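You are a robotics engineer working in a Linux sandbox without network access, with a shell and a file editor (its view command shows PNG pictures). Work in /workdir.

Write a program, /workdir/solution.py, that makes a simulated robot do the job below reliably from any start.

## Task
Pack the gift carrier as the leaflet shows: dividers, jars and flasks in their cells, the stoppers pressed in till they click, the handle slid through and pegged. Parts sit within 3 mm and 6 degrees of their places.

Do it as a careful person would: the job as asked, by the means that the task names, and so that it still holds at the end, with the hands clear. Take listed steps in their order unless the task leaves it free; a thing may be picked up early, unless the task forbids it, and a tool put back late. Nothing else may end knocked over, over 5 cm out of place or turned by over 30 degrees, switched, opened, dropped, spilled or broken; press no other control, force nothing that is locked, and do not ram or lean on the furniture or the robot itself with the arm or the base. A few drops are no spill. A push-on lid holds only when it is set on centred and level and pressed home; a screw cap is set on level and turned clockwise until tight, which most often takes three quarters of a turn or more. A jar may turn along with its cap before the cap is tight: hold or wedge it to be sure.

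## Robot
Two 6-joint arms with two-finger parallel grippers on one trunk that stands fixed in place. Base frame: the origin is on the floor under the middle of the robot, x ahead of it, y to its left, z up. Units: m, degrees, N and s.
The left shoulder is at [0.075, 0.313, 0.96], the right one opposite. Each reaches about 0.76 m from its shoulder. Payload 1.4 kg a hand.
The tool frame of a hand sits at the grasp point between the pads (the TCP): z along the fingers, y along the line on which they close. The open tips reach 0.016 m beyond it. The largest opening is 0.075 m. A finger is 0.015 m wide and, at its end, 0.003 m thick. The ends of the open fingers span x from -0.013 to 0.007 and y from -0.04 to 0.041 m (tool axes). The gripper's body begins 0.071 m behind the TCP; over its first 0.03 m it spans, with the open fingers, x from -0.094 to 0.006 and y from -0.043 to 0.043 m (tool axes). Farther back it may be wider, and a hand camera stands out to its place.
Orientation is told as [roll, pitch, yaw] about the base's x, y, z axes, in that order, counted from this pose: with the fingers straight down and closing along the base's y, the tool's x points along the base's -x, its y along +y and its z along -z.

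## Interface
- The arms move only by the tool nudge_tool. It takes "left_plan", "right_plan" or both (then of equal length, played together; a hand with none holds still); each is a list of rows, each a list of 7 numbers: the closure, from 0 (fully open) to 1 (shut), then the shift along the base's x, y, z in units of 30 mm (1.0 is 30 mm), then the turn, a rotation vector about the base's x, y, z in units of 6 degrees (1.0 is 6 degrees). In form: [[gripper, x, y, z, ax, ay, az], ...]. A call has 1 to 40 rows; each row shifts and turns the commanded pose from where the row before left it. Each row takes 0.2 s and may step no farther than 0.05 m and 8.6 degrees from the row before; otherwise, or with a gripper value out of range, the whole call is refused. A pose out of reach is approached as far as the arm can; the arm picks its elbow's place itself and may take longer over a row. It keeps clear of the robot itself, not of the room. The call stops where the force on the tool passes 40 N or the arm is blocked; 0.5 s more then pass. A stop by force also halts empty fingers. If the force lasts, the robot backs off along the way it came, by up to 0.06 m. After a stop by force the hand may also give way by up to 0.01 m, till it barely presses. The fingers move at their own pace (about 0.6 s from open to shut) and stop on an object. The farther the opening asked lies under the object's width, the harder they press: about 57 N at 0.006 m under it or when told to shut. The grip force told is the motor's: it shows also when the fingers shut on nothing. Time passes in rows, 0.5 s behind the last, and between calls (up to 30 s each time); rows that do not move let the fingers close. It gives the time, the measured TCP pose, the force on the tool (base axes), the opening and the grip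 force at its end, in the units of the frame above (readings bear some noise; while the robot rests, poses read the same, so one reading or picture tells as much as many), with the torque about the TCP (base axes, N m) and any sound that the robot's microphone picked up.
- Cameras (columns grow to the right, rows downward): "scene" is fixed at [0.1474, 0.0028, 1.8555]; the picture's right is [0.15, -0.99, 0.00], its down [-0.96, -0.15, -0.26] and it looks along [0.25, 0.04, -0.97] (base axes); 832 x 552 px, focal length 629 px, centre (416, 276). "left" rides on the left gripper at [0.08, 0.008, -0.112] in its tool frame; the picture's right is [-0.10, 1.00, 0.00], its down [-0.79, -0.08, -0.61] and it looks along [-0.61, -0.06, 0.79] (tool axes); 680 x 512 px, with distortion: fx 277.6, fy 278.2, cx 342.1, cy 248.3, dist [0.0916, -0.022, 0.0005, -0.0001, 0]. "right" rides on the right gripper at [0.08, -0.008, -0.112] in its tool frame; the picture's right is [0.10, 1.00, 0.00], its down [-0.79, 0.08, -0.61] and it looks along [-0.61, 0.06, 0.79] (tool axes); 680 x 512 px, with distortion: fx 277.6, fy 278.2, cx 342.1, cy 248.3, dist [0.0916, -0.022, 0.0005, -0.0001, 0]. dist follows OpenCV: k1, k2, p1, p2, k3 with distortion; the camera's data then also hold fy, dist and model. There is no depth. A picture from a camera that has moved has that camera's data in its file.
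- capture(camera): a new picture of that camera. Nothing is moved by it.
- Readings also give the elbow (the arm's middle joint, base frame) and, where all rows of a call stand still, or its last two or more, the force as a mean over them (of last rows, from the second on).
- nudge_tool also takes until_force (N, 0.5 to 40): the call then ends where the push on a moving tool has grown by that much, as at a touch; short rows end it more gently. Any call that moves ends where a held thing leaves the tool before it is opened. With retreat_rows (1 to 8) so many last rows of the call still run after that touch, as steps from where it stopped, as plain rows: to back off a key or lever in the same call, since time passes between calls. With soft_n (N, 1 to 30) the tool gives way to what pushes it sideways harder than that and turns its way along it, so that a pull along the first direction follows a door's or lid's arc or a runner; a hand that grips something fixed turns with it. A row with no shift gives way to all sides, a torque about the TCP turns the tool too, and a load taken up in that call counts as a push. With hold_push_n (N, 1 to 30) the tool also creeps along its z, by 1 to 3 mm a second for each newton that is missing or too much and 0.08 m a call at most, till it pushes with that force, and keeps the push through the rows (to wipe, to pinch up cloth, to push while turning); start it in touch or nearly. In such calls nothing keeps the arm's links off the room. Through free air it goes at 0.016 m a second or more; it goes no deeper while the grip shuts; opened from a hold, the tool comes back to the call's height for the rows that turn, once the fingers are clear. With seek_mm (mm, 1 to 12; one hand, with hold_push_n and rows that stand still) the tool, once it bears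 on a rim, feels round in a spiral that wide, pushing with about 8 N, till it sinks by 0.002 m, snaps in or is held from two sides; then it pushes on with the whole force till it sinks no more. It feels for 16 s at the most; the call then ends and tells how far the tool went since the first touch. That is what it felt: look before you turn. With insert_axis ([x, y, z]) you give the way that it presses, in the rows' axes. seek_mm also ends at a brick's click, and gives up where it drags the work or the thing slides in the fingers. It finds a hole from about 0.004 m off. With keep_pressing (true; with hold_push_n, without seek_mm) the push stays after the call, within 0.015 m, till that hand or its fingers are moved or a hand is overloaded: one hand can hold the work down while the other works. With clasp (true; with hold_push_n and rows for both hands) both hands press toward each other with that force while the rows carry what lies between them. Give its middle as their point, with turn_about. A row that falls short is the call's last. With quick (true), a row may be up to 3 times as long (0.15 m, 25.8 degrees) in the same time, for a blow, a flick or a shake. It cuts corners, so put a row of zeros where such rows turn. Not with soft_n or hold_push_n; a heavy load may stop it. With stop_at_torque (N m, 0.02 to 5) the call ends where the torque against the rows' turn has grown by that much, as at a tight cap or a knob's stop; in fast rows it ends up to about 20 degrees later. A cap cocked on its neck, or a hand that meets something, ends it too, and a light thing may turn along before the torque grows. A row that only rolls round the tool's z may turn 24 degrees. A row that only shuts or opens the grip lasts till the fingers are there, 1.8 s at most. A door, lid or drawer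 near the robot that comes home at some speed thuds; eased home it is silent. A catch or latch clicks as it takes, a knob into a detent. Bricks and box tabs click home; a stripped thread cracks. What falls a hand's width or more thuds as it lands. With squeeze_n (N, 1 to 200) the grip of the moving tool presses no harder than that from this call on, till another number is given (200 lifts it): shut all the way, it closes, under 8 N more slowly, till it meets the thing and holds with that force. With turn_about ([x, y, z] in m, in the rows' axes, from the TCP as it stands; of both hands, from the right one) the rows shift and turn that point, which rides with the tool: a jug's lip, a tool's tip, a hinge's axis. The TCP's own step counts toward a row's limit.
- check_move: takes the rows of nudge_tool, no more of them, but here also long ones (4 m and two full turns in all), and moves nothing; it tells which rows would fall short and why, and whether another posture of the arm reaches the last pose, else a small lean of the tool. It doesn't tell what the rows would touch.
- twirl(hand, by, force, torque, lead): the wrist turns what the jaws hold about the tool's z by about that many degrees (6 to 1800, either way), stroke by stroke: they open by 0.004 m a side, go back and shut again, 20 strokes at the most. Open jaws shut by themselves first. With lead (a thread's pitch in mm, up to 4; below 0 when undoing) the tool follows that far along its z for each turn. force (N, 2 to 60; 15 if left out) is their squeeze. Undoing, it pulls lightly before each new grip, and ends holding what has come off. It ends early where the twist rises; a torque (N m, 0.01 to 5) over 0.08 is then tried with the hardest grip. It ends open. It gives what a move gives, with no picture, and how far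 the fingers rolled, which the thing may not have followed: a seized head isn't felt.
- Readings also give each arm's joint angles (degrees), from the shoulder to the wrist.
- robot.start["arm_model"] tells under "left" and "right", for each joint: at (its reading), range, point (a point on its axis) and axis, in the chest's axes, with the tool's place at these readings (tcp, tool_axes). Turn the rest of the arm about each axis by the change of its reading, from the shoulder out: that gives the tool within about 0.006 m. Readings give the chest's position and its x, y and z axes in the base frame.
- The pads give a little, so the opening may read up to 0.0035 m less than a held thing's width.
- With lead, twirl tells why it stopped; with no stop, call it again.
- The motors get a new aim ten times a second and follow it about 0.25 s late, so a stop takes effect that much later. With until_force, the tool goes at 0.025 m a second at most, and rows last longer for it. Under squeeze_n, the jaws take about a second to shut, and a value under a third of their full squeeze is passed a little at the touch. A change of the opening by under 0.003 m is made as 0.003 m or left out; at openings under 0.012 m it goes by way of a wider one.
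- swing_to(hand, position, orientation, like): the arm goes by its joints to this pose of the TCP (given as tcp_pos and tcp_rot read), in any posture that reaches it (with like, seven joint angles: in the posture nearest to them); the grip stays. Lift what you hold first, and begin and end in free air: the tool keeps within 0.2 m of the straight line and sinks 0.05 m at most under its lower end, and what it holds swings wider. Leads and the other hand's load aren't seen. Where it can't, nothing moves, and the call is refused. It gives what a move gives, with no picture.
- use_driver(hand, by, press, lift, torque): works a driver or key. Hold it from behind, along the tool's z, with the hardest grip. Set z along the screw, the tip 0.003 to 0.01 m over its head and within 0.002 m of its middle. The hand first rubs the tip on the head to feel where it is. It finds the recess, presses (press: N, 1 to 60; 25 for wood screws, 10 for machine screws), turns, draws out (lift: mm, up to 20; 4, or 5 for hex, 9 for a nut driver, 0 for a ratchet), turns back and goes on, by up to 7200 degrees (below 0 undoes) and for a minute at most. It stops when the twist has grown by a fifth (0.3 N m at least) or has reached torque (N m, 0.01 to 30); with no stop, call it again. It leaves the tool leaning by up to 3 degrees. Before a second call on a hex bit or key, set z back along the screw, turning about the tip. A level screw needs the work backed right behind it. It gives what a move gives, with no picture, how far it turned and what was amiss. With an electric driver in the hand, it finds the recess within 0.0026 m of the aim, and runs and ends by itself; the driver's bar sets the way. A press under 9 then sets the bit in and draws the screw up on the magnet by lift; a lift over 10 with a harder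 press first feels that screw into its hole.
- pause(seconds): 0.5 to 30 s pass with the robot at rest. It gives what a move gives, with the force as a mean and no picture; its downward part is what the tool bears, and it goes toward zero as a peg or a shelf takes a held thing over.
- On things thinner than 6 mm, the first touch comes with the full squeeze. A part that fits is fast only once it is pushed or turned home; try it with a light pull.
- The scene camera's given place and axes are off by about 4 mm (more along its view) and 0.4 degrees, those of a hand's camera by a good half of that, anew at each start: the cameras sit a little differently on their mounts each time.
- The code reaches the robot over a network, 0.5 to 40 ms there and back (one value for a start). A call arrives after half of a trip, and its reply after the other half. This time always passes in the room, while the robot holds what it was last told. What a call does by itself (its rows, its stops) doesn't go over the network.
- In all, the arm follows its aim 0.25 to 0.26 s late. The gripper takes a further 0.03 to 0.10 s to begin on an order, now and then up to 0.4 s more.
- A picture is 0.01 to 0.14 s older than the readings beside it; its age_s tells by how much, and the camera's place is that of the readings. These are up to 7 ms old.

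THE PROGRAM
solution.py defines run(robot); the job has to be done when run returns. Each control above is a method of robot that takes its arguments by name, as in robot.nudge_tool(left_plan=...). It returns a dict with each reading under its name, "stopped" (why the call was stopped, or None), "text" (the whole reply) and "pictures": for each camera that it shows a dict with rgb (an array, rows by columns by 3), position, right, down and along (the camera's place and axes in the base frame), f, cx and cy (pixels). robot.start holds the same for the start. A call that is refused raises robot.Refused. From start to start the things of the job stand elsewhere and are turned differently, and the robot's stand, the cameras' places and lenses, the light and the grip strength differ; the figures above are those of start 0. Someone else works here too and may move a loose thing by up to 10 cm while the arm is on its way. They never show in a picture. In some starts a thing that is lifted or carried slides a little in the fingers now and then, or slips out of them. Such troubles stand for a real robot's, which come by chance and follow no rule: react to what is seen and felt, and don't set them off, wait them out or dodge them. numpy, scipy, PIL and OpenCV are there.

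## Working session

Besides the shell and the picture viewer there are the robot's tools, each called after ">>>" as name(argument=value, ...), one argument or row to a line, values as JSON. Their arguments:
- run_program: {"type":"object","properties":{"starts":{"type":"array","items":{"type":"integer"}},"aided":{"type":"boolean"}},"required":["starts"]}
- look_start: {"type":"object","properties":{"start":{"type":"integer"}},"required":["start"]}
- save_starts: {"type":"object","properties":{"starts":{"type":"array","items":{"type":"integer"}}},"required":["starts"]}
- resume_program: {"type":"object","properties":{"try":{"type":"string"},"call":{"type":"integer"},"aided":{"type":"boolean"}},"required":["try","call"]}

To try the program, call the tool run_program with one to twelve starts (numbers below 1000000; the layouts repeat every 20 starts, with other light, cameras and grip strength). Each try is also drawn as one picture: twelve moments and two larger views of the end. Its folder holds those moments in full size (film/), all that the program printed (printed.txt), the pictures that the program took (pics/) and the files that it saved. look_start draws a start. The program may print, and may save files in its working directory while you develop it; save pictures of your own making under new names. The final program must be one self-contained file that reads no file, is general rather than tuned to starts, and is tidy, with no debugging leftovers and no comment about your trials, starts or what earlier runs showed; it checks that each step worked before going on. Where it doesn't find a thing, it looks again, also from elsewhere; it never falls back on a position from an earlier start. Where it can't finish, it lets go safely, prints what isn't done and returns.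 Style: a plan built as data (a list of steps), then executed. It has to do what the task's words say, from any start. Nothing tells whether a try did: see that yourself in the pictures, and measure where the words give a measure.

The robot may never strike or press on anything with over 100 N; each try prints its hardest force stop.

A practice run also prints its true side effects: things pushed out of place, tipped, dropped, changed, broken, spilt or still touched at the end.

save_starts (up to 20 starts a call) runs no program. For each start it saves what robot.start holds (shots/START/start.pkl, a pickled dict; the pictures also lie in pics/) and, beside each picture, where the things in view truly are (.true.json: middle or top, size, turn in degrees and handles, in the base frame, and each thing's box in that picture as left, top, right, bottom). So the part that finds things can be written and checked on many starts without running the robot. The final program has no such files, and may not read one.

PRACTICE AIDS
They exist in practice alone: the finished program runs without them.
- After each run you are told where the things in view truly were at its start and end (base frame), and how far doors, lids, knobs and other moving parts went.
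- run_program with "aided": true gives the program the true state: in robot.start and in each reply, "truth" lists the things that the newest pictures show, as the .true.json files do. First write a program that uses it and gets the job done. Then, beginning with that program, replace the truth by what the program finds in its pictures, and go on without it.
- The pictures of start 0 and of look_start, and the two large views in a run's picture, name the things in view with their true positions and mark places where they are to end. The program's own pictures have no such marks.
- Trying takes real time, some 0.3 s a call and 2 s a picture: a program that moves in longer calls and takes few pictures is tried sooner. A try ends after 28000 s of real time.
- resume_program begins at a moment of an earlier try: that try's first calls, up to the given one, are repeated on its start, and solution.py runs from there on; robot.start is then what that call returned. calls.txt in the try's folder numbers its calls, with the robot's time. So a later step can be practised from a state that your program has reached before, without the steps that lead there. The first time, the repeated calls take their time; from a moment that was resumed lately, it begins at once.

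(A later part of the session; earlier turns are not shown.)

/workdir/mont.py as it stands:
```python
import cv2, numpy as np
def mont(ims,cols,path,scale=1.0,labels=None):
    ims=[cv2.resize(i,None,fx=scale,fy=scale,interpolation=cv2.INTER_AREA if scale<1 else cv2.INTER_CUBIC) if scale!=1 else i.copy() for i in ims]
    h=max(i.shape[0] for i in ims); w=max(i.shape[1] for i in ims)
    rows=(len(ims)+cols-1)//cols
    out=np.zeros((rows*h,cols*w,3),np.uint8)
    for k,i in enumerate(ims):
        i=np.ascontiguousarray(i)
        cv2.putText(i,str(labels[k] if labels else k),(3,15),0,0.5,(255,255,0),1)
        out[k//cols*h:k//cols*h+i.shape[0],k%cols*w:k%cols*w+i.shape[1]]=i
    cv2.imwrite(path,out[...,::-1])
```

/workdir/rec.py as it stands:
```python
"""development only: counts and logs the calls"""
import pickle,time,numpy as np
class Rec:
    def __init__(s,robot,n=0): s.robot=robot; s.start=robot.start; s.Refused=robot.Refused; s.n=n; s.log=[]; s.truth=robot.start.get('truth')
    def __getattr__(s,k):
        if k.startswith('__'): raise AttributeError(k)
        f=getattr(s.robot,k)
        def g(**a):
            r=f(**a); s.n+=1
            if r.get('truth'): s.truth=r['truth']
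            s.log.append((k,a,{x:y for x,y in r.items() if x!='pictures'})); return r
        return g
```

>>> run_program(
  starts=[131,132,133,134,135,136,137,138],
)

```text
start 131: the program ran to its end; ended at 1212 s after 919 calls; force stops 0; side effects: none; picture: runs/056_start131/film.png
truly, at the start (base frame, m): gift carrier middle [0.432, -0.081, 0.846], turned -100.0 degrees; long card divider middle [0.558, -0.368, 0.798], turned -92.0 degrees; carrier handle middle [0.408, -0.363, 0.787], turned -92.0 degrees; small ajvar jar middle [0.414, 0.127, 0.818], turned -93.0 degrees; brandy flask middle [0.523, 0.297, 0.827], turned -93.0 degrees; small plum butter jar middle [0.44, 0.344, 0.818], turned -27.0 degrees; brandy flask middle [0.511, 0.193, 0.827], turned 62.0 degrees; small apricot jar middle [0.419, 0.214, 0.818], turned -93.0 degrees; brandy flask middle [0.499, 0.091, 0.827], turned 52.0 degrees; short card divider middle [0.508, -0.367, 0.798], turned -92.0 degrees; handle peg middle [0.331, -0.452, 0.777], turned -55.0 degrees; short card divider middle [0.46, -0.365, 0.798], turned -92.0 degrees; handle peg middle [0.369, -0.49, 0.777], turned -15.0 degrees; flask stopper middle [0.306, 0.314, 0.783], turned -101.0 degrees; flask stopper middle [0.334, 0.219, 0.784], turned -93.0 degrees; flask stopper middle [0.329, 0.131, 0.784], turned -93.0 degrees
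truly, at the end (base frame, m): gift carrier middle [0.377, -0.059, 0.846], turned -90.0 degrees; long card divider middle [0.377, -0.059, 0.794], turned -90.0 degrees; carrier handle middle [0.377, -0.059, 0.909], turned -91.0 degrees; small ajvar jar middle [0.344, 0.005, 0.814], turned 177.0 degrees; brandy flask middle [0.41, 0.007, 0.823], turned -150.0 degrees; small plum butter jar middle [0.345, -0.059, 0.814], turned -71.0 degrees; brandy flask middle [0.41, -0.06, 0.823], turned 31.0 degrees; small apricot jar middle [0.345, -0.124, 0.814], turned -135.0 degrees; brandy flask middle [0.409, -0.126, 0.823], turned -26.0 degrees; short card divider middle [0.377, -0.091, 0.794], turned 0.0 degrees; handle peg middle [0.378, 0.057, 0.914], turned -159.0 degrees; short card divider middle [0.377, -0.027, 0.794], turned 0.0 degrees; handle peg middle [0.376, -0.175, 0.914], turned 175.0 degrees; flask stopper middle [0.409, -0.126, 0.883], turned -143.0 degrees; flask stopper middle [0.41, 0.007, 0.883], turned -78.0 degrees; flask stopper middle [0.41, -0.06, 0.883], turned -102.0 degrees
The carrier is packed.

start 132: the program ran to its end; ended at 2326 s after 1816 calls; force stops 0; side effects: none; picture: runs/056_start132/film.png
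truly, at the start (base frame, m): gift carrier middle [0.432, 0.008, 0.846], turned -101.0 degrees; long card divider middle [0.543, -0.265, 0.798], turned -90.0 degrees; carrier handle middle [0.393, -0.265, 0.787], turned -90.0 degrees; small ajvar jar middle [0.401, 0.248, 0.818], turned -88.0 degrees; brandy flask middle [0.509, 0.43, 0.827], turned 147.0 degrees; small plum butter jar middle [0.409, 0.441, 0.818], turned -108.0 degrees; brandy flask middle [0.514, 0.328, 0.827], turned -86.0 degrees; small apricot jar middle [0.414, 0.322, 0.818], turned -86.0 degrees; brandy flask middle [0.501, 0.206, 0.827], turned -61.0 degrees; short card divider middle [0.493, -0.265, 0.798], turned -90.0 degrees; handle peg middle [0.35, -0.397, 0.777], turned -11.0 degrees; short card divider middle [0.445, -0.265, 0.798], turned -90.0 degrees; handle peg middle [0.309, -0.382, 0.777], turned -58.0 degrees; flask stopper middle [0.294, 0.121, 0.773], turned -115.0 degrees; flask stopper middle [0.329, 0.317, 0.784], turned -86.0 degrees; flask stopper middle [0.334, 0.229, 0.784], turned -86.0 degrees
truly, at the end (base frame, m): gift carrier middle [0.403, 0.007, 0.846], turned -91.0 degrees; long card divider middle [0.403, 0.007, 0.794], turned -91.0 degrees; carrier handle middle [0.403, 0.007, 0.909], turned -92.0 degrees; small ajvar jar middle [0.372, 0.073, 0.814], turned 168.0 degrees; brandy flask middle [0.435, 0.006, 0.823], turned 105.0 degrees; small plum butter jar middle [0.371, 0.009, 0.814], turned -163.0 degrees; brandy flask middle [0.437, 0.071, 0.823], turned -130.0 degrees; small apricot jar middle [0.369, -0.056, 0.814], turned -141.0 degrees; brandy flask middle [0.436, -0.06, 0.823], turned -154.0 degrees; short card divider middle [0.402,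 -0.025, 0.794], turned 179.0 degrees; handle peg middle [0.406, 0.124, 0.914], turned -76.0 degrees; short card divider middle [0.403, 0.04, 0.794], turned 179.0 degrees; handle peg middle [0.4, -0.108, 0.914], turned -164.0 degrees; flask stopper middle [0.437, 0.071, 0.883], turned -122.0 degrees; flask stopper middle [0.436, -0.06, 0.883], turned -164.0 degrees; flask stopper middle [0.435, 0.006, 0.883], turned -69.0 degrees
Trying again: the way leads out of reach
Trying again: the stopper does not go in
Trying again: the stopper does not go in
Trying again: the stopper does not go in
Trying again: the stopper does not go in
Trying again: the stopper does not go in
Trying again: the stopper does not go in
Trying again: the stopper does not go in
Trying again: the stopper has swung in the hand
Trying again: the stopper is not where it was
Trying again: the right arm was stopped on its way: out of reach
Not done: the flask at 65 mm from the carrier's middle

start 133: the program ran to its end; ended at 1238 s after 906 calls; force stops 0; side effects: none; picture: runs/056_start133/film.png
truly, at the start (base frame, m): gift carrier middle [0.431, 0.123, 0.846], turned -85.0 degrees; long card divider middle [0.549, -0.153, 0.798], turned -85.0 degrees; carrier handle middle [0.399, -0.165, 0.787], turned -85.0 degrees; small ajvar jar middle [0.395, 0.312, 0.818], turned 99.0 degrees; brandy flask middle [0.517, 0.538, 0.827], turned -143.0 degrees; small plum butter jar middle [0.418, 0.508, 0.818], turned -90.0 degrees; brandy flask middle [0.518, 0.42, 0.827], turned -90.0 degrees; small apricot jar middle [0.418, 0.42, 0.818], turned -90.0 degrees; brandy flask middle [0.518, 0.332, 0.827], turned -90.0 degrees; short card divider middle [0.499, -0.157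, 0.798], turned -85.0 degrees; handle peg middle [0.337, -0.135, 0.792], turned -85.0 degrees; short card divider middle [0.451, -0.161, 0.798], turned -85.0 degrees; handle peg middle [0.449, -0.281, 0.777], turned -86.0 degrees; flask stopper middle [0.274, 0.542, 0.771], turned -163.0 degrees; flask stopper middle [0.341, 0.552, 0.783], turned -156.0 degrees; flask stopper middle [0.308, 0.384, 0.784], turned 50.0 degrees
truly, at the end (base frame, m): gift carrier middle [0.376, 0.111, 0.846], turned -91.0 degrees; carrier handle middle [0.376, 0.111, 0.909], turned -91.0 degrees; small ajvar jar middle [0.345, 0.177, 0.814], turned -16.0 degrees; brandy flask middle [0.409, 0.046, 0.823], turned 78.0 degrees; small plum butter jar middle [0.345, 0.112, 0.814], turned -157.0 degrees; brandy flask middle [0.409, 0.176, 0.823], turned -156.0 degrees; small apricot jar middle [0.342, 0.047, 0.814], turned -168.0 degrees; brandy flask middle [0.408, 0.11, 0.823], turned -121.0 degrees; short card divider middle [0.375, 0.079, 0.794], turned 179.0 degrees; handle peg middle [0.378, 0.227, 0.914], turned -44.0 degrees; short card divider middle [0.376, 0.144, 0.794], turned -1.0 degrees; handle peg middle [0.374, -0.004, 0.914], turned 162.0 degrees; flask stopper middle [0.408, 0.11, 0.883], turned 125.0 degrees; flask stopper middle [0.409, 0.046, 0.883], turned 54.0 degrees; preserves board middle [0.433, 0.42, 0.771], turned -90.0 degrees; divider board middle [0.441, -0.162, 0.778], turned -85.0 degrees
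The carrier is packed.

start 134: the program ran to its end; ended at 1328 s after 933 calls; force stops 0; side effects: none; picture: runs/056_start134/film.png
truly, at the start (base frame, m): gift carrier middle [0.523, -0.01, 0.846], turned -90.0 degrees; long card divider middle [0.599, -0.288, 0.798], turned -91.0 degrees; carrier handle middle [0.458, -0.407, 0.783], turned -98.0 degrees; small ajvar jar middle [0.472, 0.183, 0.818], turned -91.0 degrees; brandy flask middle [0.564, 0.38, 0.827], turned -175.0 degrees; small plum butter jar middle [0.472, 0.388, 0.818], turned -113.0 degrees; brandy flask middle [0.554, 0.282, 0.827], turned -61.0 degrees; small apricot jar middle [0.475, 0.271, 0.818], turned -91.0 degrees; brandy flask middle [0.572, 0.181, 0.827], turned -91.0 degrees; short card divider middle [0.549, -0.287, 0.798], turned -91.0 degrees; handle peg middle [0.414, -0.265, 0.777], turned -179.0 degrees; short card divider middle [0.501, -0.285, 0.798], turned -91.0 degrees; handle peg middle [0.41, -0.391, 0.777], turned -127.0 degrees; flask stopper middle [0.376, 0.395, 0.784], turned -81.0 degrees; flask stopper middle [0.366, 0.313, 0.784], turned -67.0 degrees; flask stopper middle [0.363, 0.169, 0.784], turned 48.0 degrees
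truly, at the end (base frame, m): gift carrier middle [0.405, -0.004, 0.846], turned -91.0 degrees; long card divider middle [0.404, -0.005, 0.794], turned -91.0 degrees; carrier handle middle [0.405, -0.005, 0.909], turned 88.0 degrees; small ajvar jar middle [0.374, 0.06, 0.814], turned 165.0 degrees; brandy flask middle [0.437, -0.005, 0.823], turned 129.0 degrees; small plum butter jar middle [0.373, -0.005, 0.814], turned -159.0 degrees; brandy flask middle [0.434, -0.071, 0.823], turned -165.0 degrees; small apricot jar middle [0.372, -0.068, 0.814], turned -147.0 degrees; brandy flask middle [0.439, 0.06, 0.823], turned 21.0 degrees; short card divider middle [0.404, -0.037, 0.794], turned 179.0 degrees; handle peg middle [0.402, -0.122, 0.914], turned 1.0 degrees; short card divider middle [0.406, 0.028, 0.794], turned 179.0 degrees; handle peg middle [0.408, 0.111, 0.914], turned -174.0 degrees; flask stopper middle [0.439, 0.06, 0.883], turned 162.0 degrees; flask stopper middle [0.437, -0.005, 0.883], turned -123.0 degrees; flask stopper middle [0.434, -0.071, 0.883], turned -21.0 degrees
Trying again: the peg is not where it was
The carrier is packed.

start 135: the program ran to its end; ended at 1626 s after 1215 calls; force stops 0; side effects: none; picture: runs/056_start135/film.png
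truly, at the start (base frame, m): gift carrier middle [0.475, 0.054, 0.846], turned -89.0 degrees; long card divider middle [0.553, -0.244, 0.798], turned -84.0 degrees; carrier handle middle [0.404, -0.26, 0.787], turned -84.0 degrees; small ajvar jar middle [0.418, 0.232, 0.818], turned -90.0 degrees; brandy flask middle [0.509, 0.537, 0.787], turned 180.0 degrees; small plum butter jar middle [0.37, 0.529, 0.788], turned 2.0 degrees; brandy flask middle [0.518, 0.32, 0.827], turned -90.0 degrees; small apricot jar middle [0.418, 0.32, 0.818], turned -90.0 degrees; brandy flask middle [0.518, 0.232, 0.827], turned -90.0 degrees; short card divider middle [0.503, -0.249, 0.798], turned -84.0 degrees; handle peg middle [0.348, -0.375, 0.777], turned -132.0 degrees; short card divider middle [0.455, -0.254, 0.798], turned -84.0 degrees; handle peg middle [0.367, -0.234, 0.777], turned -3.0 degrees; flask stopper middle [0.307, 0.465, 0.774], turned -8.0 degrees; flask stopper middle [0.288, 0.389, 0.774], turned -146.0 degrees; flask stopper middle [0.29, 0.281, 0.774], turned -171.0 degrees
truly, at the end (base frame, m): gift carrier middle [0.372, 0.018, 0.846], turned -90.0 degrees; long card divider middle [0.372, 0.018, 0.794], turned -90.0 degrees; carrier handle middle [0.372, 0.018, 0.909], turned -90.0 degrees; small ajvar jar middle [0.339, 0.083, 0.814], turned 168.0 degrees; brandy flask middle [0.405, 0.083, 0.823], turned -152.0 degrees; small plum butter jar middle [0.34, 0.017, 0.814], turned -134.0 degrees; brandy flask middle [0.404, 0.018, 0.823], turned -132.0 degrees; small apricot jar middle [0.34, -0.047, 0.814], turned -143.0 degrees; brandy flask middle [0.403, -0.048, 0.823], turned 180.0 degrees; short card divider middle [0.372, -0.015,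 0.794], turned 0.0 degrees; handle peg middle [0.372, 0.134, 0.914], turned -171.0 degrees; short card divider middle [0.372, 0.05, 0.794], turned 0.0 degrees; handle peg middle [0.373, -0.098, 0.914], turned 176.0 degrees; flask stopper middle [0.405, 0.083, 0.883], turned -75.0 degrees; flask stopper middle [0.403, -0.048, 0.883], turned 76.0 degrees; flask stopper middle [0.404, 0.018, 0.883], turned 160.0 degrees
The carrier is packed.

start 136: the program ran to its end; ended at 1218 s after 919 calls; force stops 0; side effects: none; picture: runs/056_start136/film.png
truly, at the start (base frame, m): gift carrier middle [0.437, 0.033, 0.846], turned -102.0 degrees; long card divider middle [0.547, -0.256, 0.798], turned -94.0 degrees; carrier handle middle [0.397, -0.246, 0.787], turned -94.0 degrees; small ajvar jar middle [0.418, 0.282, 0.818], turned -90.0 degrees; brandy flask middle [0.518, 0.458, 0.827], turned -90.0 degrees; small plum butter jar middle [0.437, 0.49, 0.818], turned -55.0 degrees; brandy flask middle [0.518, 0.37, 0.827], turned -90.0 degrees; small apricot jar middle [0.399, 0.379, 0.818], turned -177.0 degrees; brandy flask middle [0.518, 0.282, 0.827], turned -90.0 degrees; short card divider middle [0.497, -0.253, 0.798], turned -94.0 degrees; handle peg middle [0.358, -0.338, 0.777], turned -34.0 degrees; short card divider middle [0.449, -0.25, 0.798], turned -94.0 degrees; handle peg middle [0.419, -0.331, 0.777], turned -1.0 degrees; flask stopper middle [0.299, 0.451, 0.783], turned 55.0 degrees; flask stopper middle [0.333, 0.37, 0.784], turned -90.0 degrees; flask stopper middle [0.333, 0.282, 0.784], turned -90.0 degrees
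truly, at the end (base frame, m): gift carrier middle [0.375, 0.034, 0.846], turned -89.0 degrees; long card divider middle [0.375, 0.034, 0.794], turned -89.0 degrees; carrier handle middle [0.375, 0.034, 0.909], turned -89.0 degrees; small ajvar jar middle [0.342, 0.098, 0.814], turned 156.0 degrees; brandy flask middle [0.408, 0.033, 0.823], turned -155.0 degrees; small plum butter jar middle [0.344, 0.032, 0.814], turned -109.0 degrees; brandy flask middle [0.407, 0.098, 0.823], turned -144.0 degrees; small apricot jar middle [0.342, -0.031, 0.814], turned 116.0 degrees; brandy flask middle [0.407, -0.031, 0.823], turned 156.0 degrees; short card divider middle [0.375, 0.002, 0.794], turned -180.0 degrees; handle peg middle [0.374, 0.15, 0.914], turned -169.0 degrees; short card divider middle [0.374, 0.067, 0.794], turned -179.0 degrees; handle peg middle [0.377, -0.082, 0.914], turned 168.0 degrees; flask stopper middle [0.407, -0.031, 0.883], turned -70.0 degrees; flask stopper middle [0.407, 0.098, 0.883], turned 17.0 degrees; flask stopper middle [0.408, 0.033, 0.883], turned -78.0 degrees
The carrier is packed.

start 137: the program ran to its end; ended at 2507 s after 1495 calls; force stops 0; side effects: gc peg0 on the floor; picture: runs/056_start137/film.png
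truly, at the start (base frame, m): gift carrier middle [0.469, 0.138, 0.846], turned -95.0 degrees; long card divider middle [0.599, -0.143, 0.798], turned -87.0 degrees; carrier handle middle [0.45, -0.151, 0.787], turned -87.0 degrees; small ajvar jar middle [0.468, 0.332, 0.818], turned -90.0 degrees; brandy flask middle [0.598, 0.55, 0.827], turned 123.0 degrees; small plum butter jar middle [0.444, 0.625, 0.788], turned 4.0 degrees; brandy flask middle [0.564, 0.398, 0.827], turned 90.0 degrees; small apricot jar middle [0.468, 0.42, 0.818], turned -90.0 degrees; brandy flask middle [0.567, 0.314, 0.827], turned 12.0 degrees; short card divider middle [0.549, -0.146, 0.798], turned -87.0 degrees; handle peg middle [0.401, -0.279, 0.777], turned 21.0 degrees; short card divider middle [0.502, -0.148, 0.798], turned -87.0 degrees; flask stopper middle [0.34, 0.501, 0.773], turned -37.0 degrees; flask stopper middle [0.523, 0.482, 0.783], turned -167.0 degrees; flask stopper middle [0.338, 0.353, 0.774], turned 8.0 degrees; preserves board middle [0.483, 0.42, 0.771], turned -90.0 degrees
truly, at the end (base frame, m): gift carrier middle [0.38, 0.172, 0.846], turned -101.0 degrees; long card divider middle [0.381, 0.172, 0.794], turned -101.0 degrees; carrier handle middle [0.381, 0.172, 0.909], turned -101.0 degrees; small ajvar jar middle [0.362, 0.241, 0.814], turned 49.0 degrees; brandy flask middle [0.426, 0.229, 0.823], turned 154.0 degrees; small plum butter jar middle [0.35, 0.177, 0.814], turned -68.0 degrees; brandy flask middle [0.401, 0.103, 0.823], turned 36.0 degrees; small apricot jar middle [0.336, 0.114, 0.814], turned -167.0 degrees; brandy flask middle [0.412, 0.166, 0.823], turned -5.0 degrees; short card divider middle [0.375, 0.14, 0.794],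 turned -11.0 degrees; handle peg middle [0.243, -0.324, 0.007], turned 120.0 degrees; short card divider middle [0.387, 0.204, 0.794], turned -11.0 degrees; handle peg middle [0.403, 0.285, 0.914], turned 13.0 degrees; flask stopper middle [0.412, 0.166, 0.883], turned -66.0 degrees; flask stopper middle [0.426, 0.229, 0.883], turned 142.0 degrees; flask stopper middle [0.401, 0.103, 0.883], turned 2.0 degrees
Trying again: the carrier is not where it was
Trying again: the peg is not where it was
Trying again: the peg is not where it was
Trying again: the peg is not where it was
Trying again: the way leads out of reach
Trying again: the peg is not where it was
Trying again: no peg is in sight
Trying again: no peg is in sight
Trying again: no peg is in sight
Trying again: no peg is in sight
Trying again: no peg is in sight
Trying again: no peg is in sight
Trying again: no peg is in sight
Trying again: no peg is in sight
Trying again: no peg is in sight
Not done: the peg at 116 mm from the carrier's middle

start 138: the program ran to its end; ended at 1127 s after 831 calls; force stops 1, the hardest at 40 N; side effects: none; picture: runs/056_start138/film.png
truly, at the start (base frame, m): gift carrier middle [0.434, 0.046, 0.846], turned -88.0 degrees; long card divider middle [0.543, -0.221, 0.798], turned -91.0 degrees; carrier handle middle [0.393, -0.217, 0.787], turned -91.0 degrees; small ajvar jar middle [0.442, 0.289, 0.818], turned -73.0 degrees; brandy flask middle [0.525, 0.49, 0.827], turned -96.0 degrees; small plum butter jar middle [0.405, 0.483, 0.818], turned 160.0 degrees; brandy flask middle [0.524, 0.364, 0.827], turned -93.0 degrees; small apricot jar middle [0.424, 0.369, 0.818], turned -93.0 degrees; brandy flask middle [0.52, 0.276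, 0.827], turned -93.0 degrees; short card divider middle [0.493, -0.22, 0.798], turned -91.0 degrees; handle peg middle [0.312, -0.283, 0.792], turned -154.0 degrees; short card divider middle [0.445, -0.219, 0.798], turned -91.0 degrees; handle peg middle [0.452, -0.334, 0.777], turned -51.0 degrees; flask stopper middle [0.341, 0.248, 0.783], turned -176.0 degrees; flask stopper middle [0.339, 0.373, 0.784], turned -93.0 degrees; flask stopper middle [0.337, 0.507, 0.783], turned 43.0 degrees
truly, at the end (base frame, m): gift carrier middle [0.368, 0.055, 0.846], turned -90.0 degrees; long card divider middle [0.368, 0.055, 0.794], turned -90.0 degrees; carrier handle middle [0.369, 0.054, 0.909], turned -90.0 degrees; small ajvar jar middle [0.335, 0.12, 0.814], turned 173.0 degrees; brandy flask middle [0.401, 0.054, 0.823], turned -162.0 degrees; small plum butter jar middle [0.336, 0.054, 0.814], turned 105.0 degrees; brandy flask middle [0.4, 0.119, 0.823], turned -147.0 degrees; small apricot jar middle [0.335, -0.01, 0.814], turned -158.0 degrees; brandy flask middle [0.402, -0.01, 0.823], turned 153.0 degrees; short card divider middle [0.368, 0.023, 0.794], turned 180.0 degrees; handle peg middle [0.369, 0.17, 0.914], turned -112.0 degrees; short card divider middle [0.368, 0.088, 0.794], turned 180.0 degrees; handle peg middle [0.369, -0.062, 0.914], turned -179.0 degrees; flask stopper middle [0.4, 0.119, 0.883], turned -133.0 degrees; flask stopper middle [0.401, 0.054, 0.883], turned 174.0 degrees; flask stopper middle [0.402, -0.01, 0.883], turned -96.0 degrees
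The carrier is packed.
```

View /workdir/runs/056_start137/film.png

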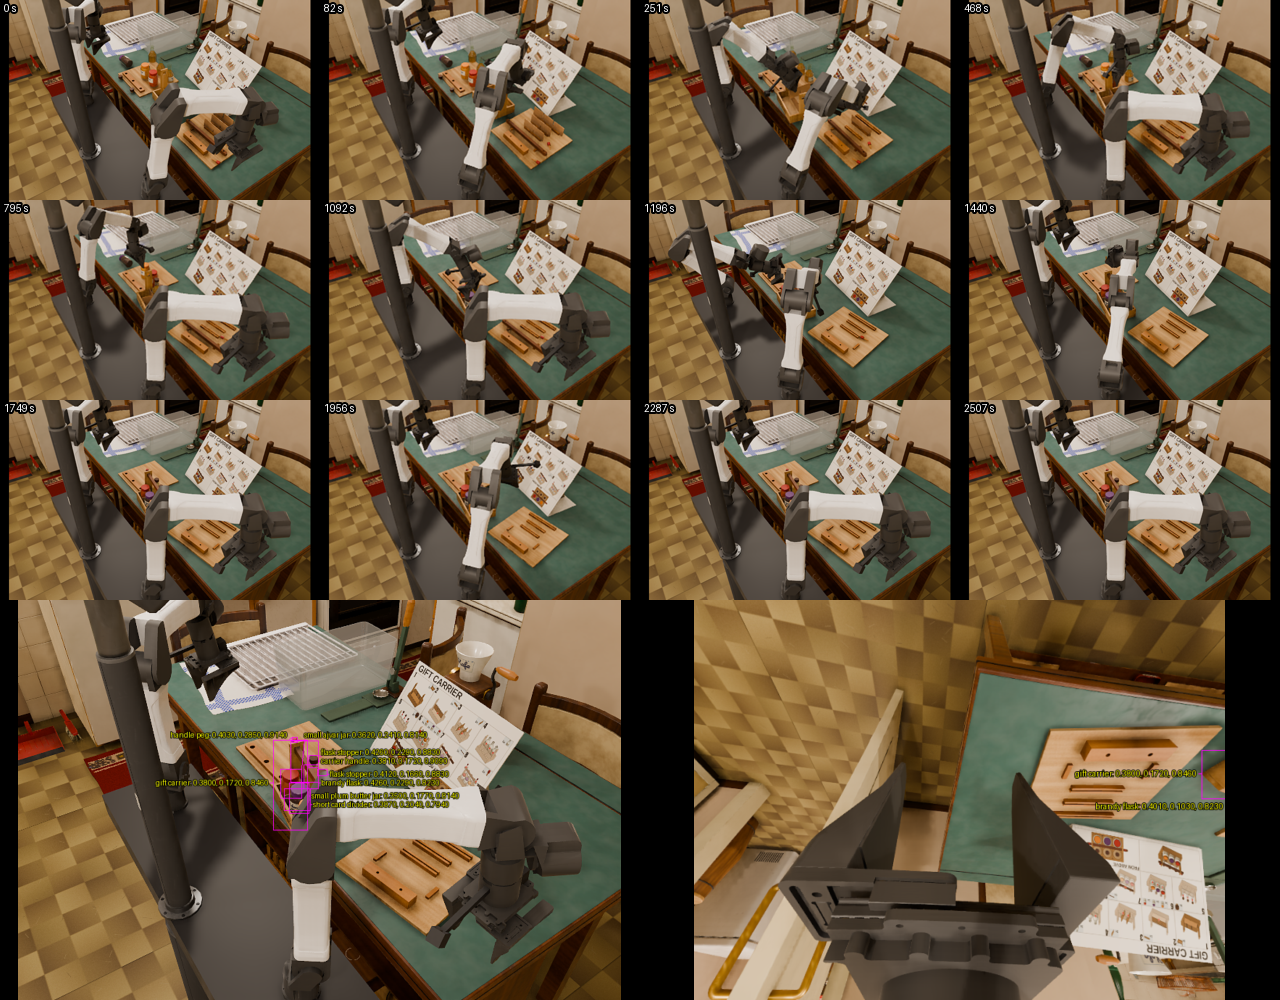

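```bash
cd /workdir; ls runs/056_start137 runs/056_start137/film; ls runs/056_start137/pics | wc -l; ls runs/056_start137/pics | head -5; cat harness.py
```

```text
runs/056_start137:
calls.txt
film
film.png
pics
printed.txt
solution.py

runs/056_start137/film:
00_0s.png
01_82s.png
02_251s.png
03_468s.png
04_795s.png
05_1092s.png
06_1196s.png
07_1440s.png
08_1749s.png
09_1956s.png
10_2287s.png
11_2507s.png
968
000_left.json
000_left.png
000_right.json
000_right.png
000_scene.json
"""development only: checkpoints, logs and overlays round sol.py"""
import pickle,time,json,os,copyreg,traceback,sol
from sol import *
from dev import overlay,mont,U,kname
from rec import Rec
def _kind(n): return KINDS[n]
def idx(s): return PACKING.index(s) if isinstance(s,Pack) else {Survey:-2,DrawNear:-1,Review:11.5}[type(s)]
def _step(i): return next(s for s in PLAN if idx(s)==i)
copyreg.pickle(Kind,lambda k:(_kind,(k.name,))); [copyreg.pickle(c,lambda s:(_step,(idx(s),))) for c in (Pack,Survey,DrawNear,Review)]
def _shape(n): return getattr(sol,n)
_names={id(v):k for k,v in vars(sol).items() if isinstance(v,Shape)}
copyreg.pickle(Shape,lambda s:(_shape,(_names[id(s)],)) if id(s) in _names else s.__reduce_ex__(2))
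BUF=[]
LOG=[]; OUT=None; S=dict(tag='',n=0,ims=[],lab=[])
def say(*a):
    if BUF: print('%4d'%BUF[-1][0],'   creep',BUF[0][1],' '.join(b[2] for b in BUF),BUF[-1][3],file=OUT); BUF.clear()
    print('%4d'%S['r'].n,*a,file=OUT,flush=True)
def true_miss(rig,thing,T):
    tr=S['r'].truth or []; mid=carry(T,thing.kind.middle[None])[0]; c=[u for u in tr if 'gift' in u['name']]; us=[u for u in tr if kname(u)==thing.kind.name]
    if not us or not c or not rig.table.carrier or thing.shape is CARRIER: return ''
    u=min(us,key=lambda u:norm(np.array(u['centre'])-mid)); e=mid-u['centre']-(rig.table.carrier.middle-c[0]['centre'])
    return 'err '+f1(e*1000)+' tilt %.0f/%d'%(np.arccos(T[2,2])/DEG,u['tilt'])+(' BAD' if norm(e)>.004 else '')
def f1(v): return ' '.join('%.1f'%x for x in np.ravel(v))
def flush():
    if S['ims']: mont(S['ims'],6,'ov_%s.jpg'%S['tag'],labels=S['lab'])
    S['ims']=[]; S['lab']=[]
def hook():
    bf=sol.best_fit
    def best_fit(rig,thing,views,*a):
        T0=thing.T
        try: m=bf(rig,thing,views,*a); bad=None
        except Lost as e: m=Match(T0); bad=e
        c=thing.kind.middle[None]; d=np.r_[(carry(m.T,c)-carry(T0,c))[0],step_to(T0,m.T)[3:]]*U
        say('   fit',thing.kind.name,''.join(v.name[0] for v in views),'%.2f n%d'%(m.score,m.count),'d',f1(d),true_miss(rig,thing,m.T))
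        if (thing.kind.shape is not CARRIER or bad or len(views)==1) and len(views)<4:
            for v in views:
                try: S['ims'].append(overlay(v,[(thing.shape,m.T)],others=rig.table.screens(thing),pad=25,box_=260)); S['lab'].append('%d %s %.2f'%(S['r'].n,v.name[0],m.score))
                except Exception: pass
        if bad: raise bad
        return m
    sol.best_fit=best_fit
    snd=Arm.send
    def send(self,aims,rest=0,o={}):
        a0=self.aim; r=snd(self,aims,rest); rep=self.rig.reply
        LOG.append(dict(side=self.side,n=S['r'].n,a0=a0,aims=np.array(aims),aim=self.aim,read=self.read,rest=rest,o=o,held=self.held and self.held.kind.name,F=self.reading('ft_force'),stopped=r))
        extra=[l for l in rep['text'].split('\n') if any(w in l.lower() for w in('sound','heard','click','thud','short','slip','left the'))]
        if r or o or extra: say('   send',self.side[0],'->',r,[e for e in extra if e!=r],'F',f1(self.reading('ft_force')))
        return r
    Arm.send=send
    crp=Arm.creep
    def creep(self,goals,point=np.zeros(3),guided=0.,*a):
        for g in goals:
            w=unit((g-self.goal)[:3,3])
            try: crp(self,[g],point,guided,*a)
            finally: m=(carry(g,point[None])-carry(self.T,point[None]))[0]*1000; BUF.append((S['r'].n,self.side[0],'%.1f%s%.0f'%(norm(np.cross(m,w)),'/g'[bool(guided)],m@w),'lead '+f1(self.lead[:3]*1000)+' F '+f1(self.reading('ft_force'))))
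    Arm.creep=creep
    prs=Arm.press; st=Arm.steer
    def press(self,goal,point,way):
        ms=[]
        def steer(self,goal,point,way,gains,give):
            m=(carry(goal,point[None])-carry(self.T,point[None]))[0]*1000; ms.append('%.1f,%.1f/%.0f/%.0fN'%(m[0],m[1],m@way,self.reading('ft_force')@way)); return st(self,goal,point,way,gains,give)
        Arm.steer=steer
        try: return prs(self,goal,point,way)
        finally: Arm.steer=st; say('   press',' '.join(ms),'F',f1(self.reading('ft_force')))
    Arm.press=press
    tr=Rig.tour
    def tour(rig):
        V=tr(rig)
        if rig.table:
            rb,rp=rig.robot,rig.reply; rig.robot=None; rig.reply={a:b for a,b in rp.items() if a!='pictures'}; pickle.dump((rig,V),open('tour%d.pkl'%rb.n,'wb')); rig.robot=rb; rig.reply=rp
        return V
    Rig.tour=tour
    pk=sol.pick
    def pick(rig,arm,thing,grip,hold):
        G=thing.kind.grips[grip]; say(' pick',thing.kind.name,arm.side,'at',f1(thing.middle*1000),'up %.2f'%thing.T[2,2],'grip',f1(G[:3,3]*1000),'lean %.0f'%(np.arctan2(-G[0,2],-G[2,2])/DEG),'tilt %.0f cost %.1f play %.1f'%(angle_between((hold.T@G)[:3,2],-EZ)/DEG,hold.cost,hold.play*1000))
        pk(rig,arm,thing,grip,hold); say('   opening %.1f'%(arm.opening*1000),arm.reading('finger_force'))
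    sol.pick=pick
def key(rep): return [round(x,4) for s in SIDES for x in rep[s+'_tcp_pos']]
def find_ck(start):
    best=[]
    for l in open('/workdir/cks.txt'):
        path,k=l.split(' ',1); best.append((-np.abs(np.array(json.loads(k))-key(start)).max(),path))
    return max(best)[1]
def save(rig):
    k=rig.robot.n
    open('/workdir/cks.txt','a').write('%s/ck%d.pkl %s\n'%(os.getcwd(),k,json.dumps(key(rig.reply))))
    r,rep=rig.robot,rig.reply; rig.robot=None; rig.reply={a:b for a,b in rep.items() if a!='pictures'}
    pickle.dump((rig,k,r.n),open('ck%d.pkl'%k,'wb')); rig.robot=r; pickle.dump(LOG,open('log.pkl','wb'))
def report(rig,step):
    t=isinstance(step,Pack) and rig.table and step.part(rig.table)
    if not t: return ''
    C=rig.table.carrier.T; want=carry(step.seat,t.kind.middle[None])[0]; s='mine '+f1((carry(inverse(C),t.middle[None])[0]-want)*1000)
    tr=S['r'].truth
    if tr:
        c=[u for u in tr if 'gift' in u['name']]; us=[u for u in tr if kname(u)==t.kind.name]
        if c and us:
            Ct=pose(turn(EZ*c[0]['yaw']*DEG),np.array(c[0]['centre'])-[0,0,.086]); e=min(((carry(inverse(Ct),np.array([u['centre']]))[0]-want,u['tilt']) for u in us),key=lambda x:norm(x[0])); s+=' | true '+f1(e[0]*1000)+' tilt %d'%e[1]
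    return s
def verdict(rig):
    r=S['r']; seen={}
    if r.truth is None: return ''
    for c in('scene','left','right'):
        for t in r.capture(camera=c).get('truth',[]): seen[t['name'],tuple(t['centre'])]=t
    c=[u for u in seen.values() if u['name']=='gift carrier']
    if not c or not rig.table or not rig.table.carrier: return 'no carrier'
    mine=heading(rig.table.carrier.T[:3,0])/DEG; yaw=c[0]['yaw']+180*round((mine-c[0]['yaw'])/180); yaw=np.clip(mine,yaw-.5,yaw+.5)
    Ct=pose(turn(EZ*yaw*DEG),np.array(c[0]['centre'])-[0,0,.086]); out=[]
    for k,s in enumerate(PACKING):
        want=carry(s.seat,s.kind.middle[None])[0]-EZ*.0008*(k>11); es=[(norm(carry(inverse(Ct),np.array([u['centre']]))[0]-want)*1000,u['tilt']) for u in seen.values() if kname(u)==s.kind.name]
        e=min(es) if es else None; out.append('?' if not e or e[0]>60 else '%.1f'%e[0]+('/%d!'%e[1] if 4<e[1]<176 else ''))
    return 'true '+' '.join(out)
def upgrade(rig):
    if not hasattr(rig,'tried'):
        rig.tried=collections.Counter(); rig.surveyed=True; tb=rig.table; tb.lost=[]; tb.berth=tb.carrier.T[:2,3]
        for a in rig.arms.values(): a.failures=0
        for t in tb.things: t.refits=0; t.host=t.step and t.step.host(tb); t.clicked=bool(t.step and t.kind.name=='stopper')
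    for a in rig.arms.values(): a.squeeze=getattr(a,'squeeze',200); a.last_squeeze=getattr(a,'last_squeeze',200)
    if json.load(open('/workdir/cfg.json')).get('fresh'): rig.tried=collections.Counter()
    rig.snapped=False; rig.last_trouble=None; rig.reviewed=getattr(rig,'reviewed',False)
    for t in rig.table.things+rig.table.lost:
        t.shunned=getattr(t,'shunned',0); t.drift=getattr(t,'drift',np.zeros(3)); rig.table.bad_spots=getattr(rig.table,'bad_spots',[])
        if not hasattr(t,'settled'): t.settled=True
        if not hasattr(t,'shape'): t.shape=STOPPERED_FLASK if any(u.host is t and u.clicked for u in rig.table.things) else t.kind.shape
        if t.handicap.shape[1]!=len(t.kind.grips): t.handicap=np.zeros((2,len(t.kind.grips)))
def run(robot):
    global OUT
    OUT=open('dev.txt','w'); cfg=json.load(open('/workdir/cfg.json')); r=S['r']=Rec(robot); hook(); t0=time.time()
    if robot.start['time']>1:
        rig,_,r.n=pickle.load(open(find_ck(robot.start),'rb')); upgrade(rig); rig.robot=r; rig.reply=dict(rig.reply,**{k:v for k,v in robot.start.items() if k!='pictures'})
    else: rig=Rig(r)
    rec=sol.recover; notes=[]
    def recover(rig,e):
        where='<'.join(f.name for f in traceback.extract_tb(e.__traceback__)[::-1] if 'harness' not in f.filename and f.name not in('perform','attempt','expect'))
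        say('TROUBLE',type(e).__name__,e,where); notes.append('%s@%d %s %s'%(S['tag'],r.n,str(e)[:70].replace('stopped in ',''),where))
        rb,rp=rig.robot,rig.reply; rig.robot=None; rig.reply={a:b for a,b in rp.items() if a!='pictures'}; pickle.dump((rig,0,r.n),open('tr%d.pkl'%r.n,'wb')); rig.robot=rb; rig.reply=rp
        with contextlib.redirect_stdout(OUT): rec(rig,e)
    sol.recover=recover
    try:
        if cfg.get('script'):
            exec(open(cfg['script']).read(),dict(globals(),rig=rig,cfg=cfg)); save(rig); say('done script')
            if not cfg.get('then'): return
        while (step:=next_step(rig)) and idx(step)<cfg.get('until',99) and len(notes)<cfg.get('troubles',6):
            k=idx(step); S['tag']=str(k); say('STEP',k,step.name[:22]); n0=r.n
            if isinstance(step,Pack) and step.part(rig.table): notes.append('%s@%d refit %s'%(k,r.n,report(rig,step)))
            attempt(rig,step); S['tag']='%s_%d'%(k,n0); flush(); save(rig)
            say('done' if step.done(rig) else 'NOT done',k,'t %.0f real %.0f'%(rig.reply['time'],time.time()-t0),report(rig,step))
            if k==11.5: [say('   review',idx(s),report(rig,s)) for s in PACKING if s.kind.filled]
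        if not step: withdraw(rig); notes.append(verdict(rig))
    except Exception as e:
        say(traceback.format_exc()); save(rig); print('CRASH',S['tag'],repr(e))
    finally:
        flush(); pickle.dump(LOG,open('log.pkl','wb')); print('\n'.join(notes)); print('undone',[k for k,s in enumerate(PACKING) if not s.done(rig)],'calls',r.n,'real %.0f'%(time.time()-t0))
```

```bash
cd /workdir; head -3 runs/056_start137/calls.txt; grep -n "" runs/056_start137/calls.txt | sed -n '770,1010p' | cut -c1-150 | awk 'NR%1==0' | cut -d: -f2- | head -250
```

```text
1 1.5 s nudge_tool
2 2.8 s nudge_tool
3 8.0 s nudge_tool
770 1094.3 s nudge_tool
771 1094.3 s capture
772 1097.5 s nudge_tool
773 1103.6 s nudge_tool
774 1103.6 s capture
775 1108.2 s nudge_tool
776 1112.6 s nudge_tool
777 1112.7 s capture
778 1114.4 s nudge_tool
779 1114.5 s capture
780 1116.1 s nudge_tool
781 1117.2 s nudge_tool
782 1118.4 s nudge_tool
783 1119.4 s nudge_tool
784 1120.3 s nudge_tool
785 1121.3 s nudge_tool
786 1122.2 s nudge_tool
787 1123.4 s nudge_tool
788 1124.3 s nudge_tool
789 1126.1 s nudge_tool
790 1128.8 s nudge_tool
791 1132.3 s nudge_tool
792 1132.3 s capture
793 1132.4 s capture
794 1132.5 s capture
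795 1133.8 s nudge_tool
796 1134.7 s nudge_tool
797 1135.7 s nudge_tool
798 1136.6 s nudge_tool
799 1136.7 s capture
800 1136.7 s capture
801 1136.8 s capture
802 1138.7 s nudge_tool
803 1139.8 s nudge_tool
804 1140.8 s nudge_tool
805 1141.7 s nudge_tool
806 1142.7 s nudge_tool
807 1142.7 s capture
808 1142.8 s capture
809 1142.8 s capture
810 1144.1 s nudge_tool
811 1145.1 s nudge_tool
812 1146.0 s nudge_tool
813 1147.2 s nudge_tool
814 1148.3 s nudge_tool
815 1149.5 s nudge_tool
816 1150.7 s nudge_tool
817 1151.8 s nudge_tool
818 1153.0 s nudge_tool
819 1154.1 s nudge_tool
820 1155.3 s nudge_tool
821 1156.4 s nudge_tool
822 1157.6 s nudge_tool
823 1158.7 s nudge_tool
824 1159.7 s nudge_tool
825 1160.6 s nudge_tool
826 1161.6 s nudge_tool
827 1162.5 s nudge_tool
828 1165.2 s nudge_tool
829 1165.2 s capture
830 1165.2 s capture
831 1165.3 s capture
832 1166.8 s nudge_tool
833 1167.8 s nudge_tool
834 1168.8 s nudge_tool
835 1169.7 s nudge_tool
836 1169.7 s capture
837 1169.8 s capture
838 1169.9 s capture
839 1171.8 s nudge_tool
840 1173.0 s nudge_tool
841 1173.9 s nudge_tool
842 1174.9 s nudge_tool
843 1175.8 s nudge_tool
844 1175.9 s capture
845 1175.9 s capture
846 1176.0 s capture
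847 1177.3 s nudge_tool
848 1178.3 s nudge_tool
849 1179.2 s nudge_tool
850 1180.4 s nudge_tool
851 1182.1 s nudge_tool
852 1183.3 s nudge_tool
853 1184.2 s nudge_tool
854 1185.2 s nudge_tool
855 1186.1 s nudge_tool
856 1186.2 s capture
857 1186.2 s capture
858 1186.3 s capture
859 1187.9 s nudge_tool
860 1188.8 s nudge_tool
861 1189.9 s nudge_tool
862 1191.0 s nudge_tool
863 1192.0 s nudge_tool
864 1192.9 s nudge_tool
865 1193.9 s nudge_tool
866 1194.9 s nudge_tool
867 1196.0 s nudge_tool
868 1196.0 s capture
869 1196.1 s capture
870 1196.2 s capture
871 1197.9 s nudge_tool
872 1199.0 s nudge_tool
873 1200.2 s nudge_tool
874 1201.3 s nudge_tool
875 1202.5 s nudge_tool
876 1203.6 s nudge_tool
877 1206.0 s nudge_tool
878 1206.0 s capture
879 1206.1 s capture
880 1206.2 s capture
881 1209.3 s nudge_tool
882 1215.3 s nudge_tool
883 1215.3 s capture
884 1216.9 s nudge_tool
885 1217.0 s capture
886 1220.0 s nudge_tool
887 1225.0 s nudge_tool
888 1225.0 s capture
889 1227.6 s nudge_tool
890 1227.6 s capture
891 1230.0 s nudge_tool
892 1230.1 s capture
893 1237.7 s nudge_tool
894 1237.7 s capture
895 1243.6 s nudge_tool
896 1243.6 s capture
897 1246.6 s nudge_tool
898 1246.7 s capture
899 1249.0 s nudge_tool
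900 1249.1 s capture
901 1251.9 s nudge_tool
902 1251.9 s capture
903 1258.7 s nudge_tool
904 1258.7 s capture
905 1261.9 s nudge_tool
906 1262.0 s capture
907 1266.0 s nudge_tool
908 1266.0 s capture
909 1269.2 s nudge_tool
910 1269.2 s capture
911 1274.2 s nudge_tool
912 1274.2 s capture
913 1276.8 s nudge_tool
914 1276.9 s capture
915 1279.3 s nudge_tool
916 1279.3 s capture
917 1286.9 s nudge_tool
918 1287.0 s capture
919 1292.6 s nudge_tool
920 1292.7 s capture
921 1295.7 s nudge_tool
922 1295.7 s capture
923 1297.5 s nudge_tool
924 1297.5 s capture
925 1300.3 s nudge_tool
926 1300.4 s capture
927 1307.4 s nudge_tool
928 1307.4 s capture
929 1310.2 s nudge_tool
930 1310.2 s capture
931 1313.8 s nudge_tool
932 1313.9 s capture
933 1317.3 s nudge_tool
934 1317.3 s capture
935 1317.4 s capture
936 1332.8 s nudge_tool
937 1332.8 s capture
938 1334.6 s nudge_tool
939 1334.6 s capture
940 1336.4 s nudge_tool
941 1337.6 s nudge_tool
942 1338.7 s nudge_tool
943 1339.9 s nudge_tool
944 1340.8 s nudge_tool
945 1341.8 s nudge_tool
946 1342.8 s nudge_tool
947 1343.9 s nudge_tool
948 1344.8 s nudge_tool
949 1346.6 s nudge_tool
950 1355.3 s nudge_tool
951 1359.6 s nudge_tool
952 1359.6 s capture
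953 1359.7 s capture
954 1363.7 s nudge_tool
955 1364.7 s nudge_tool
956 1365.6 s nudge_tool
957 1366.6 s nudge_tool
958 1371.5 s nudge_tool
959 1371.6 s capture
960 1374.2 s nudge_tool
961 1374.2 s capture
962 1376.6 s nudge_tool
963 1376.7 s capture
964 1384.2 s nudge_tool
965 1384.3 s capture
966 1388.3 s nudge_tool
967 1388.3 s capture
968 1392.9 s nudge_tool
969 1393.0 s capture
970 1396.2 s nudge_tool
971 1396.2 s capture
972 1396.3 s capture
973 1398.5 s nudge_tool
974 1402.7 s nudge_tool
975 1402.8 s capture
976 1402.8 s capture
977 1406.9 s nudge_tool
978 1407.8 s nudge_tool
979 1408.8 s nudge_tool
980 1409.7 s nudge_tool
981 1414.7 s nudge_tool
982 1414.7 s capture
983 1417.3 s nudge_tool
984 1417.4 s capture
985 1420.0 s nudge_tool
986 1420.0 s capture
987 1427.4 s nudge_tool
988 1427.4 s capture
989 1431.6 s nudge_tool
990 1431.7 s capture
991 1436.5 s nudge_tool
992 1436.5 s capture
993 1439.9 s nudge_tool
994 1440.0 s capture
995 1440.0 s capture
996 1442.2 s nudge_tool
997 1445.5 s nudge_tool
998 1445.5 s capture
999 1445.6 s capture
1000 1448.4 s nudge_tool
1001 1449.3 s nudge_tool
1002 1450.3 s nudge_tool
1003 1451.2 s nudge_tool
1004 1460.4 s nudge_tool
1005 1461.3 s nudge_tool
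1006 1461.4 s capture
1007 1462.6 s nudge_tool
1008 1463.8 s nudge_tool
1009 1464.7 s nudge_tool
1010 1465.7 s nudge_tool
```

```bash
cd /workdir; ls runs/056_start137/pics | grep png | awk -F_ '$1>=200' | tr '\n' ' ' | cut -c1-3000; cat runs/056_start137/pics/300_*.json | head -c 900; sed -n 1,40p dev.py
```

```text
1006_right.png 1007_left.png 1013_left.png 1015_left.png 1017_left.png 1019_left.png 1022_left.png 1024_left.png 1026_left.png 1027_scene.png 1030_right.png 1031_left.png 1037_left.png 1039_left.png 1041_left.png 1043_left.png 1045_left.png 1047_left.png 1049_left.png 1050_scene.png 1053_right.png 1054_left.png 1061_right.png 1069_right.png 1071_right.png 1073_right.png 1075_right.png 1078_left.png 1080_left.png 1082_left.png 1084_left.png 1086_left.png 1088_left.png 1090_left.png 1092_left.png 1095_left.png 1097_left.png 1099_left.png 1101_left.png 1103_right.png 1105_right.png 1107_right.png 1109_right.png 1111_right.png 1113_right.png 1115_right.png 1117_right.png 1119_right.png 1121_right.png 1123_right.png 1125_right.png 1126_scene.png 1128_left.png 1130_left.png 1144_left.png 1145_right.png 1158_left.png 1159_right.png 1163_left.png 1165_left.png 1167_left.png 1170_left.png 1172_left.png 1174_left.png 1176_left.png 1178_left.png 1180_left.png 1182_left.png 1184_left.png 1186_left.png 1188_right.png 1190_right.png 1192_right.png 1194_right.png 1196_right.png 1198_right.png 1200_right.png 1202_right.png 1204_right.png 1206_right.png 1208_right.png 1210_right.png 1211_scene.png 1213_left.png 1215_left.png 1217_left.png 1219_left.png 1221_left.png 1223_left.png 1225_left.png 1227_left.png 1229_left.png 1231_left.png 1233_left.png 1235_left.png 1237_right.png 1239_right.png 1241_right.png 1243_right.png 1245_right.png 1247_right.png 1249_right.png 1251_right.png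 1254_right.png 1256_right.png 1258_right.png 1260_right.png 1261_scene.png 1263_left.png 1265_left.png 1267_left.png 1269_left.png 1271_left.png 1273_left.png 1275_left.png 1277_left.png 1279_left.png 1281_left.png 1283_left.png 1285_left.png 1287_right.png 1289_right.png 1291_right.png 1293_right.png 1295_right.png 1297_right.png 1299_right.png 1301_right.png 1304_right.png 1306_right.png 1308_right.png 1310_right.png 1311_scene.png 1313_left.png 1315_left.png 1317_left.png 1319_left.png 1321_left.png 1323_left.png 1325_left.png 1327_left.png 1329_left.png 1331_left.png 1333_left.png 1335_left.png 1337_right.png 1339_right.png 1341_right.png 1343_right.png 1345_right.png 1347_right.png 1349_right.png 1351_right.png 1353_right.png 1355_right.png 1357_right.png 1358_scene.png 1360_left.png 1362_left.png 1364_left.png 1366_left.png 1368_left.png 1370_left.png 1372_left.png 1374_left.png 1376_left.png 1378_left.png 1380_left.png 1382_left.png 1384_right.png 1386_right.png 1388_right.png 1390_right.png 1392_right.png 1394_right.png 1396_right.png 1398_right.png 1400_right.png 1402_right.png 1404_right.png 1406_right.png 1407_scene.png 1409_left.png 1411_left.png 1413_left.png 1415_left.png 1417_left.png 1419_left.png 1421_left.png 1423_left.png 1425_left.png 1427_left.png 1429_left.png 1431_left.png 1433_right.png 1435_right.png 1437_right.png 1439_right.png 1441_right.png 1443_right.png 1445_right.png 1447_right.png 1449_right.png 1451_right.png 1453_right.png 1455_right.png 1456_scene.png 
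import pickle,time
from sol import *
from mont import mont
np.set_printoptions(precision=2,suppress=True,linewidth=200)
def rpy(r,p,y): return Rotation.from_euler('xyz',[r,p,y],degrees=True).as_matrix()@DOWN
U=np.array([1000]*3+[1/DEG]*3)
def loadlog(path):
    D=pickle.load(open(path,'rb')); chains={h:Chain(D['start'],h) for h in SIDES}; V=[]
    for l in D['log']:
        h=l['cam']
        if h=='scene': v=View(h,l['pic'])
        else:
            v=View(h,l['pic'],None,l['read'][h+'_opening'])
            v.read=pose(v.T[:3,:3]@chains[h].given_mount[:3,:3].T,l['read'][h+'_tcp_pos'])
        v.tag=l['tag']; v.all=l['read']; V.append(v)
    return D,chains,V
def ortho(v,T,xr,yr,s=8,grid=10,gamma=0.8):
    """picture of the plane z=0 of frame T; x to the right, y up (mm)"""
    xs=np.arange(xr[0],xr[1],1/s)+.5/s; ys=np.arange(yr[1],yr[0],-1/s)-.5/s
    P=np.stack([*np.meshgrid(xs,ys),np.zeros((len(ys),len(xs)))],-1)*MM
    uv=v.project(P@T[:3,:3].T+T[:3,3]).astype(np.float32)
    im=cv2.remap(v.rgb,uv,None,cv2.INTER_CUBIC); im=(255*(im/255.)**gamma).astype(np.uint8)
    o=im.copy()
    for x in np.arange(np.ceil(xr[0]/grid)*grid,xr[1],grid):
        u=int((x-xr[0])*s); cv2.line(o,(u,0),(u,len(ys)),(0,255,255),1); cv2.putText(im,'%d'%x,(u+1,len(ys)-3),0,.35,(255,255,255),1)
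    for y in np.arange(np.ceil(yr[0]/grid)*grid,yr[1],grid):
        u=int((yr[1]-y)*s); cv2.line(o,(0,u),(len(xs),u),(0,255,255),1); cv2.putText(im,'%d'%y,(1,u-1),0,.35,(255,255,255),1)
    return cv2.addWeighted(im,.75,o,.25,0)
def plane(T,o,x,y): return T@pose(np.stack([x,y,np.cross(x,y)],1),np.array(o)*MM)
def tpose(t):
    c=np.array(t['centre']); c[2]=t['foot_top_z'][0]; return pose(turn(EZ*t['yaw']*DEG),c)
def overlay(v,items,s=3,pad=15,others=Solids(),crop=True,flip=True,gamma=.8,box_=None):
    P=[]
    for sh,T in items:
        p,t,seen=sh.outline(carry(inverse(T),v.T[None,:3,3])[0]); p=carry(T,p[seen]); p=p[in_sight(v,p,others+sh.opaque.at(T))]; P.append(v.project(p))
    A=np.concatenate(P)
    lo,hi=(np.maximum(A.min(0)-pad,0).astype(int),np.minimum(A.max(0)+pad,v.size).astype(int)) if len(A) and crop else (np.array([0,0]),v.size)
    if box_ is not None: s=min(box_/(hi-lo).max(),8)
    im=cv2.resize(v.rgb[lo[1]:hi[1],lo[0]:hi[0]],None,fx=s,fy=s,interpolation=cv2.INTER_CUBIC); im=(255*(im/255.)**gamma).astype(np.uint8)
    for k,p in enumerate(P):cat: 'runs/056_start137/pics/300_*.json': No such file or directory
```

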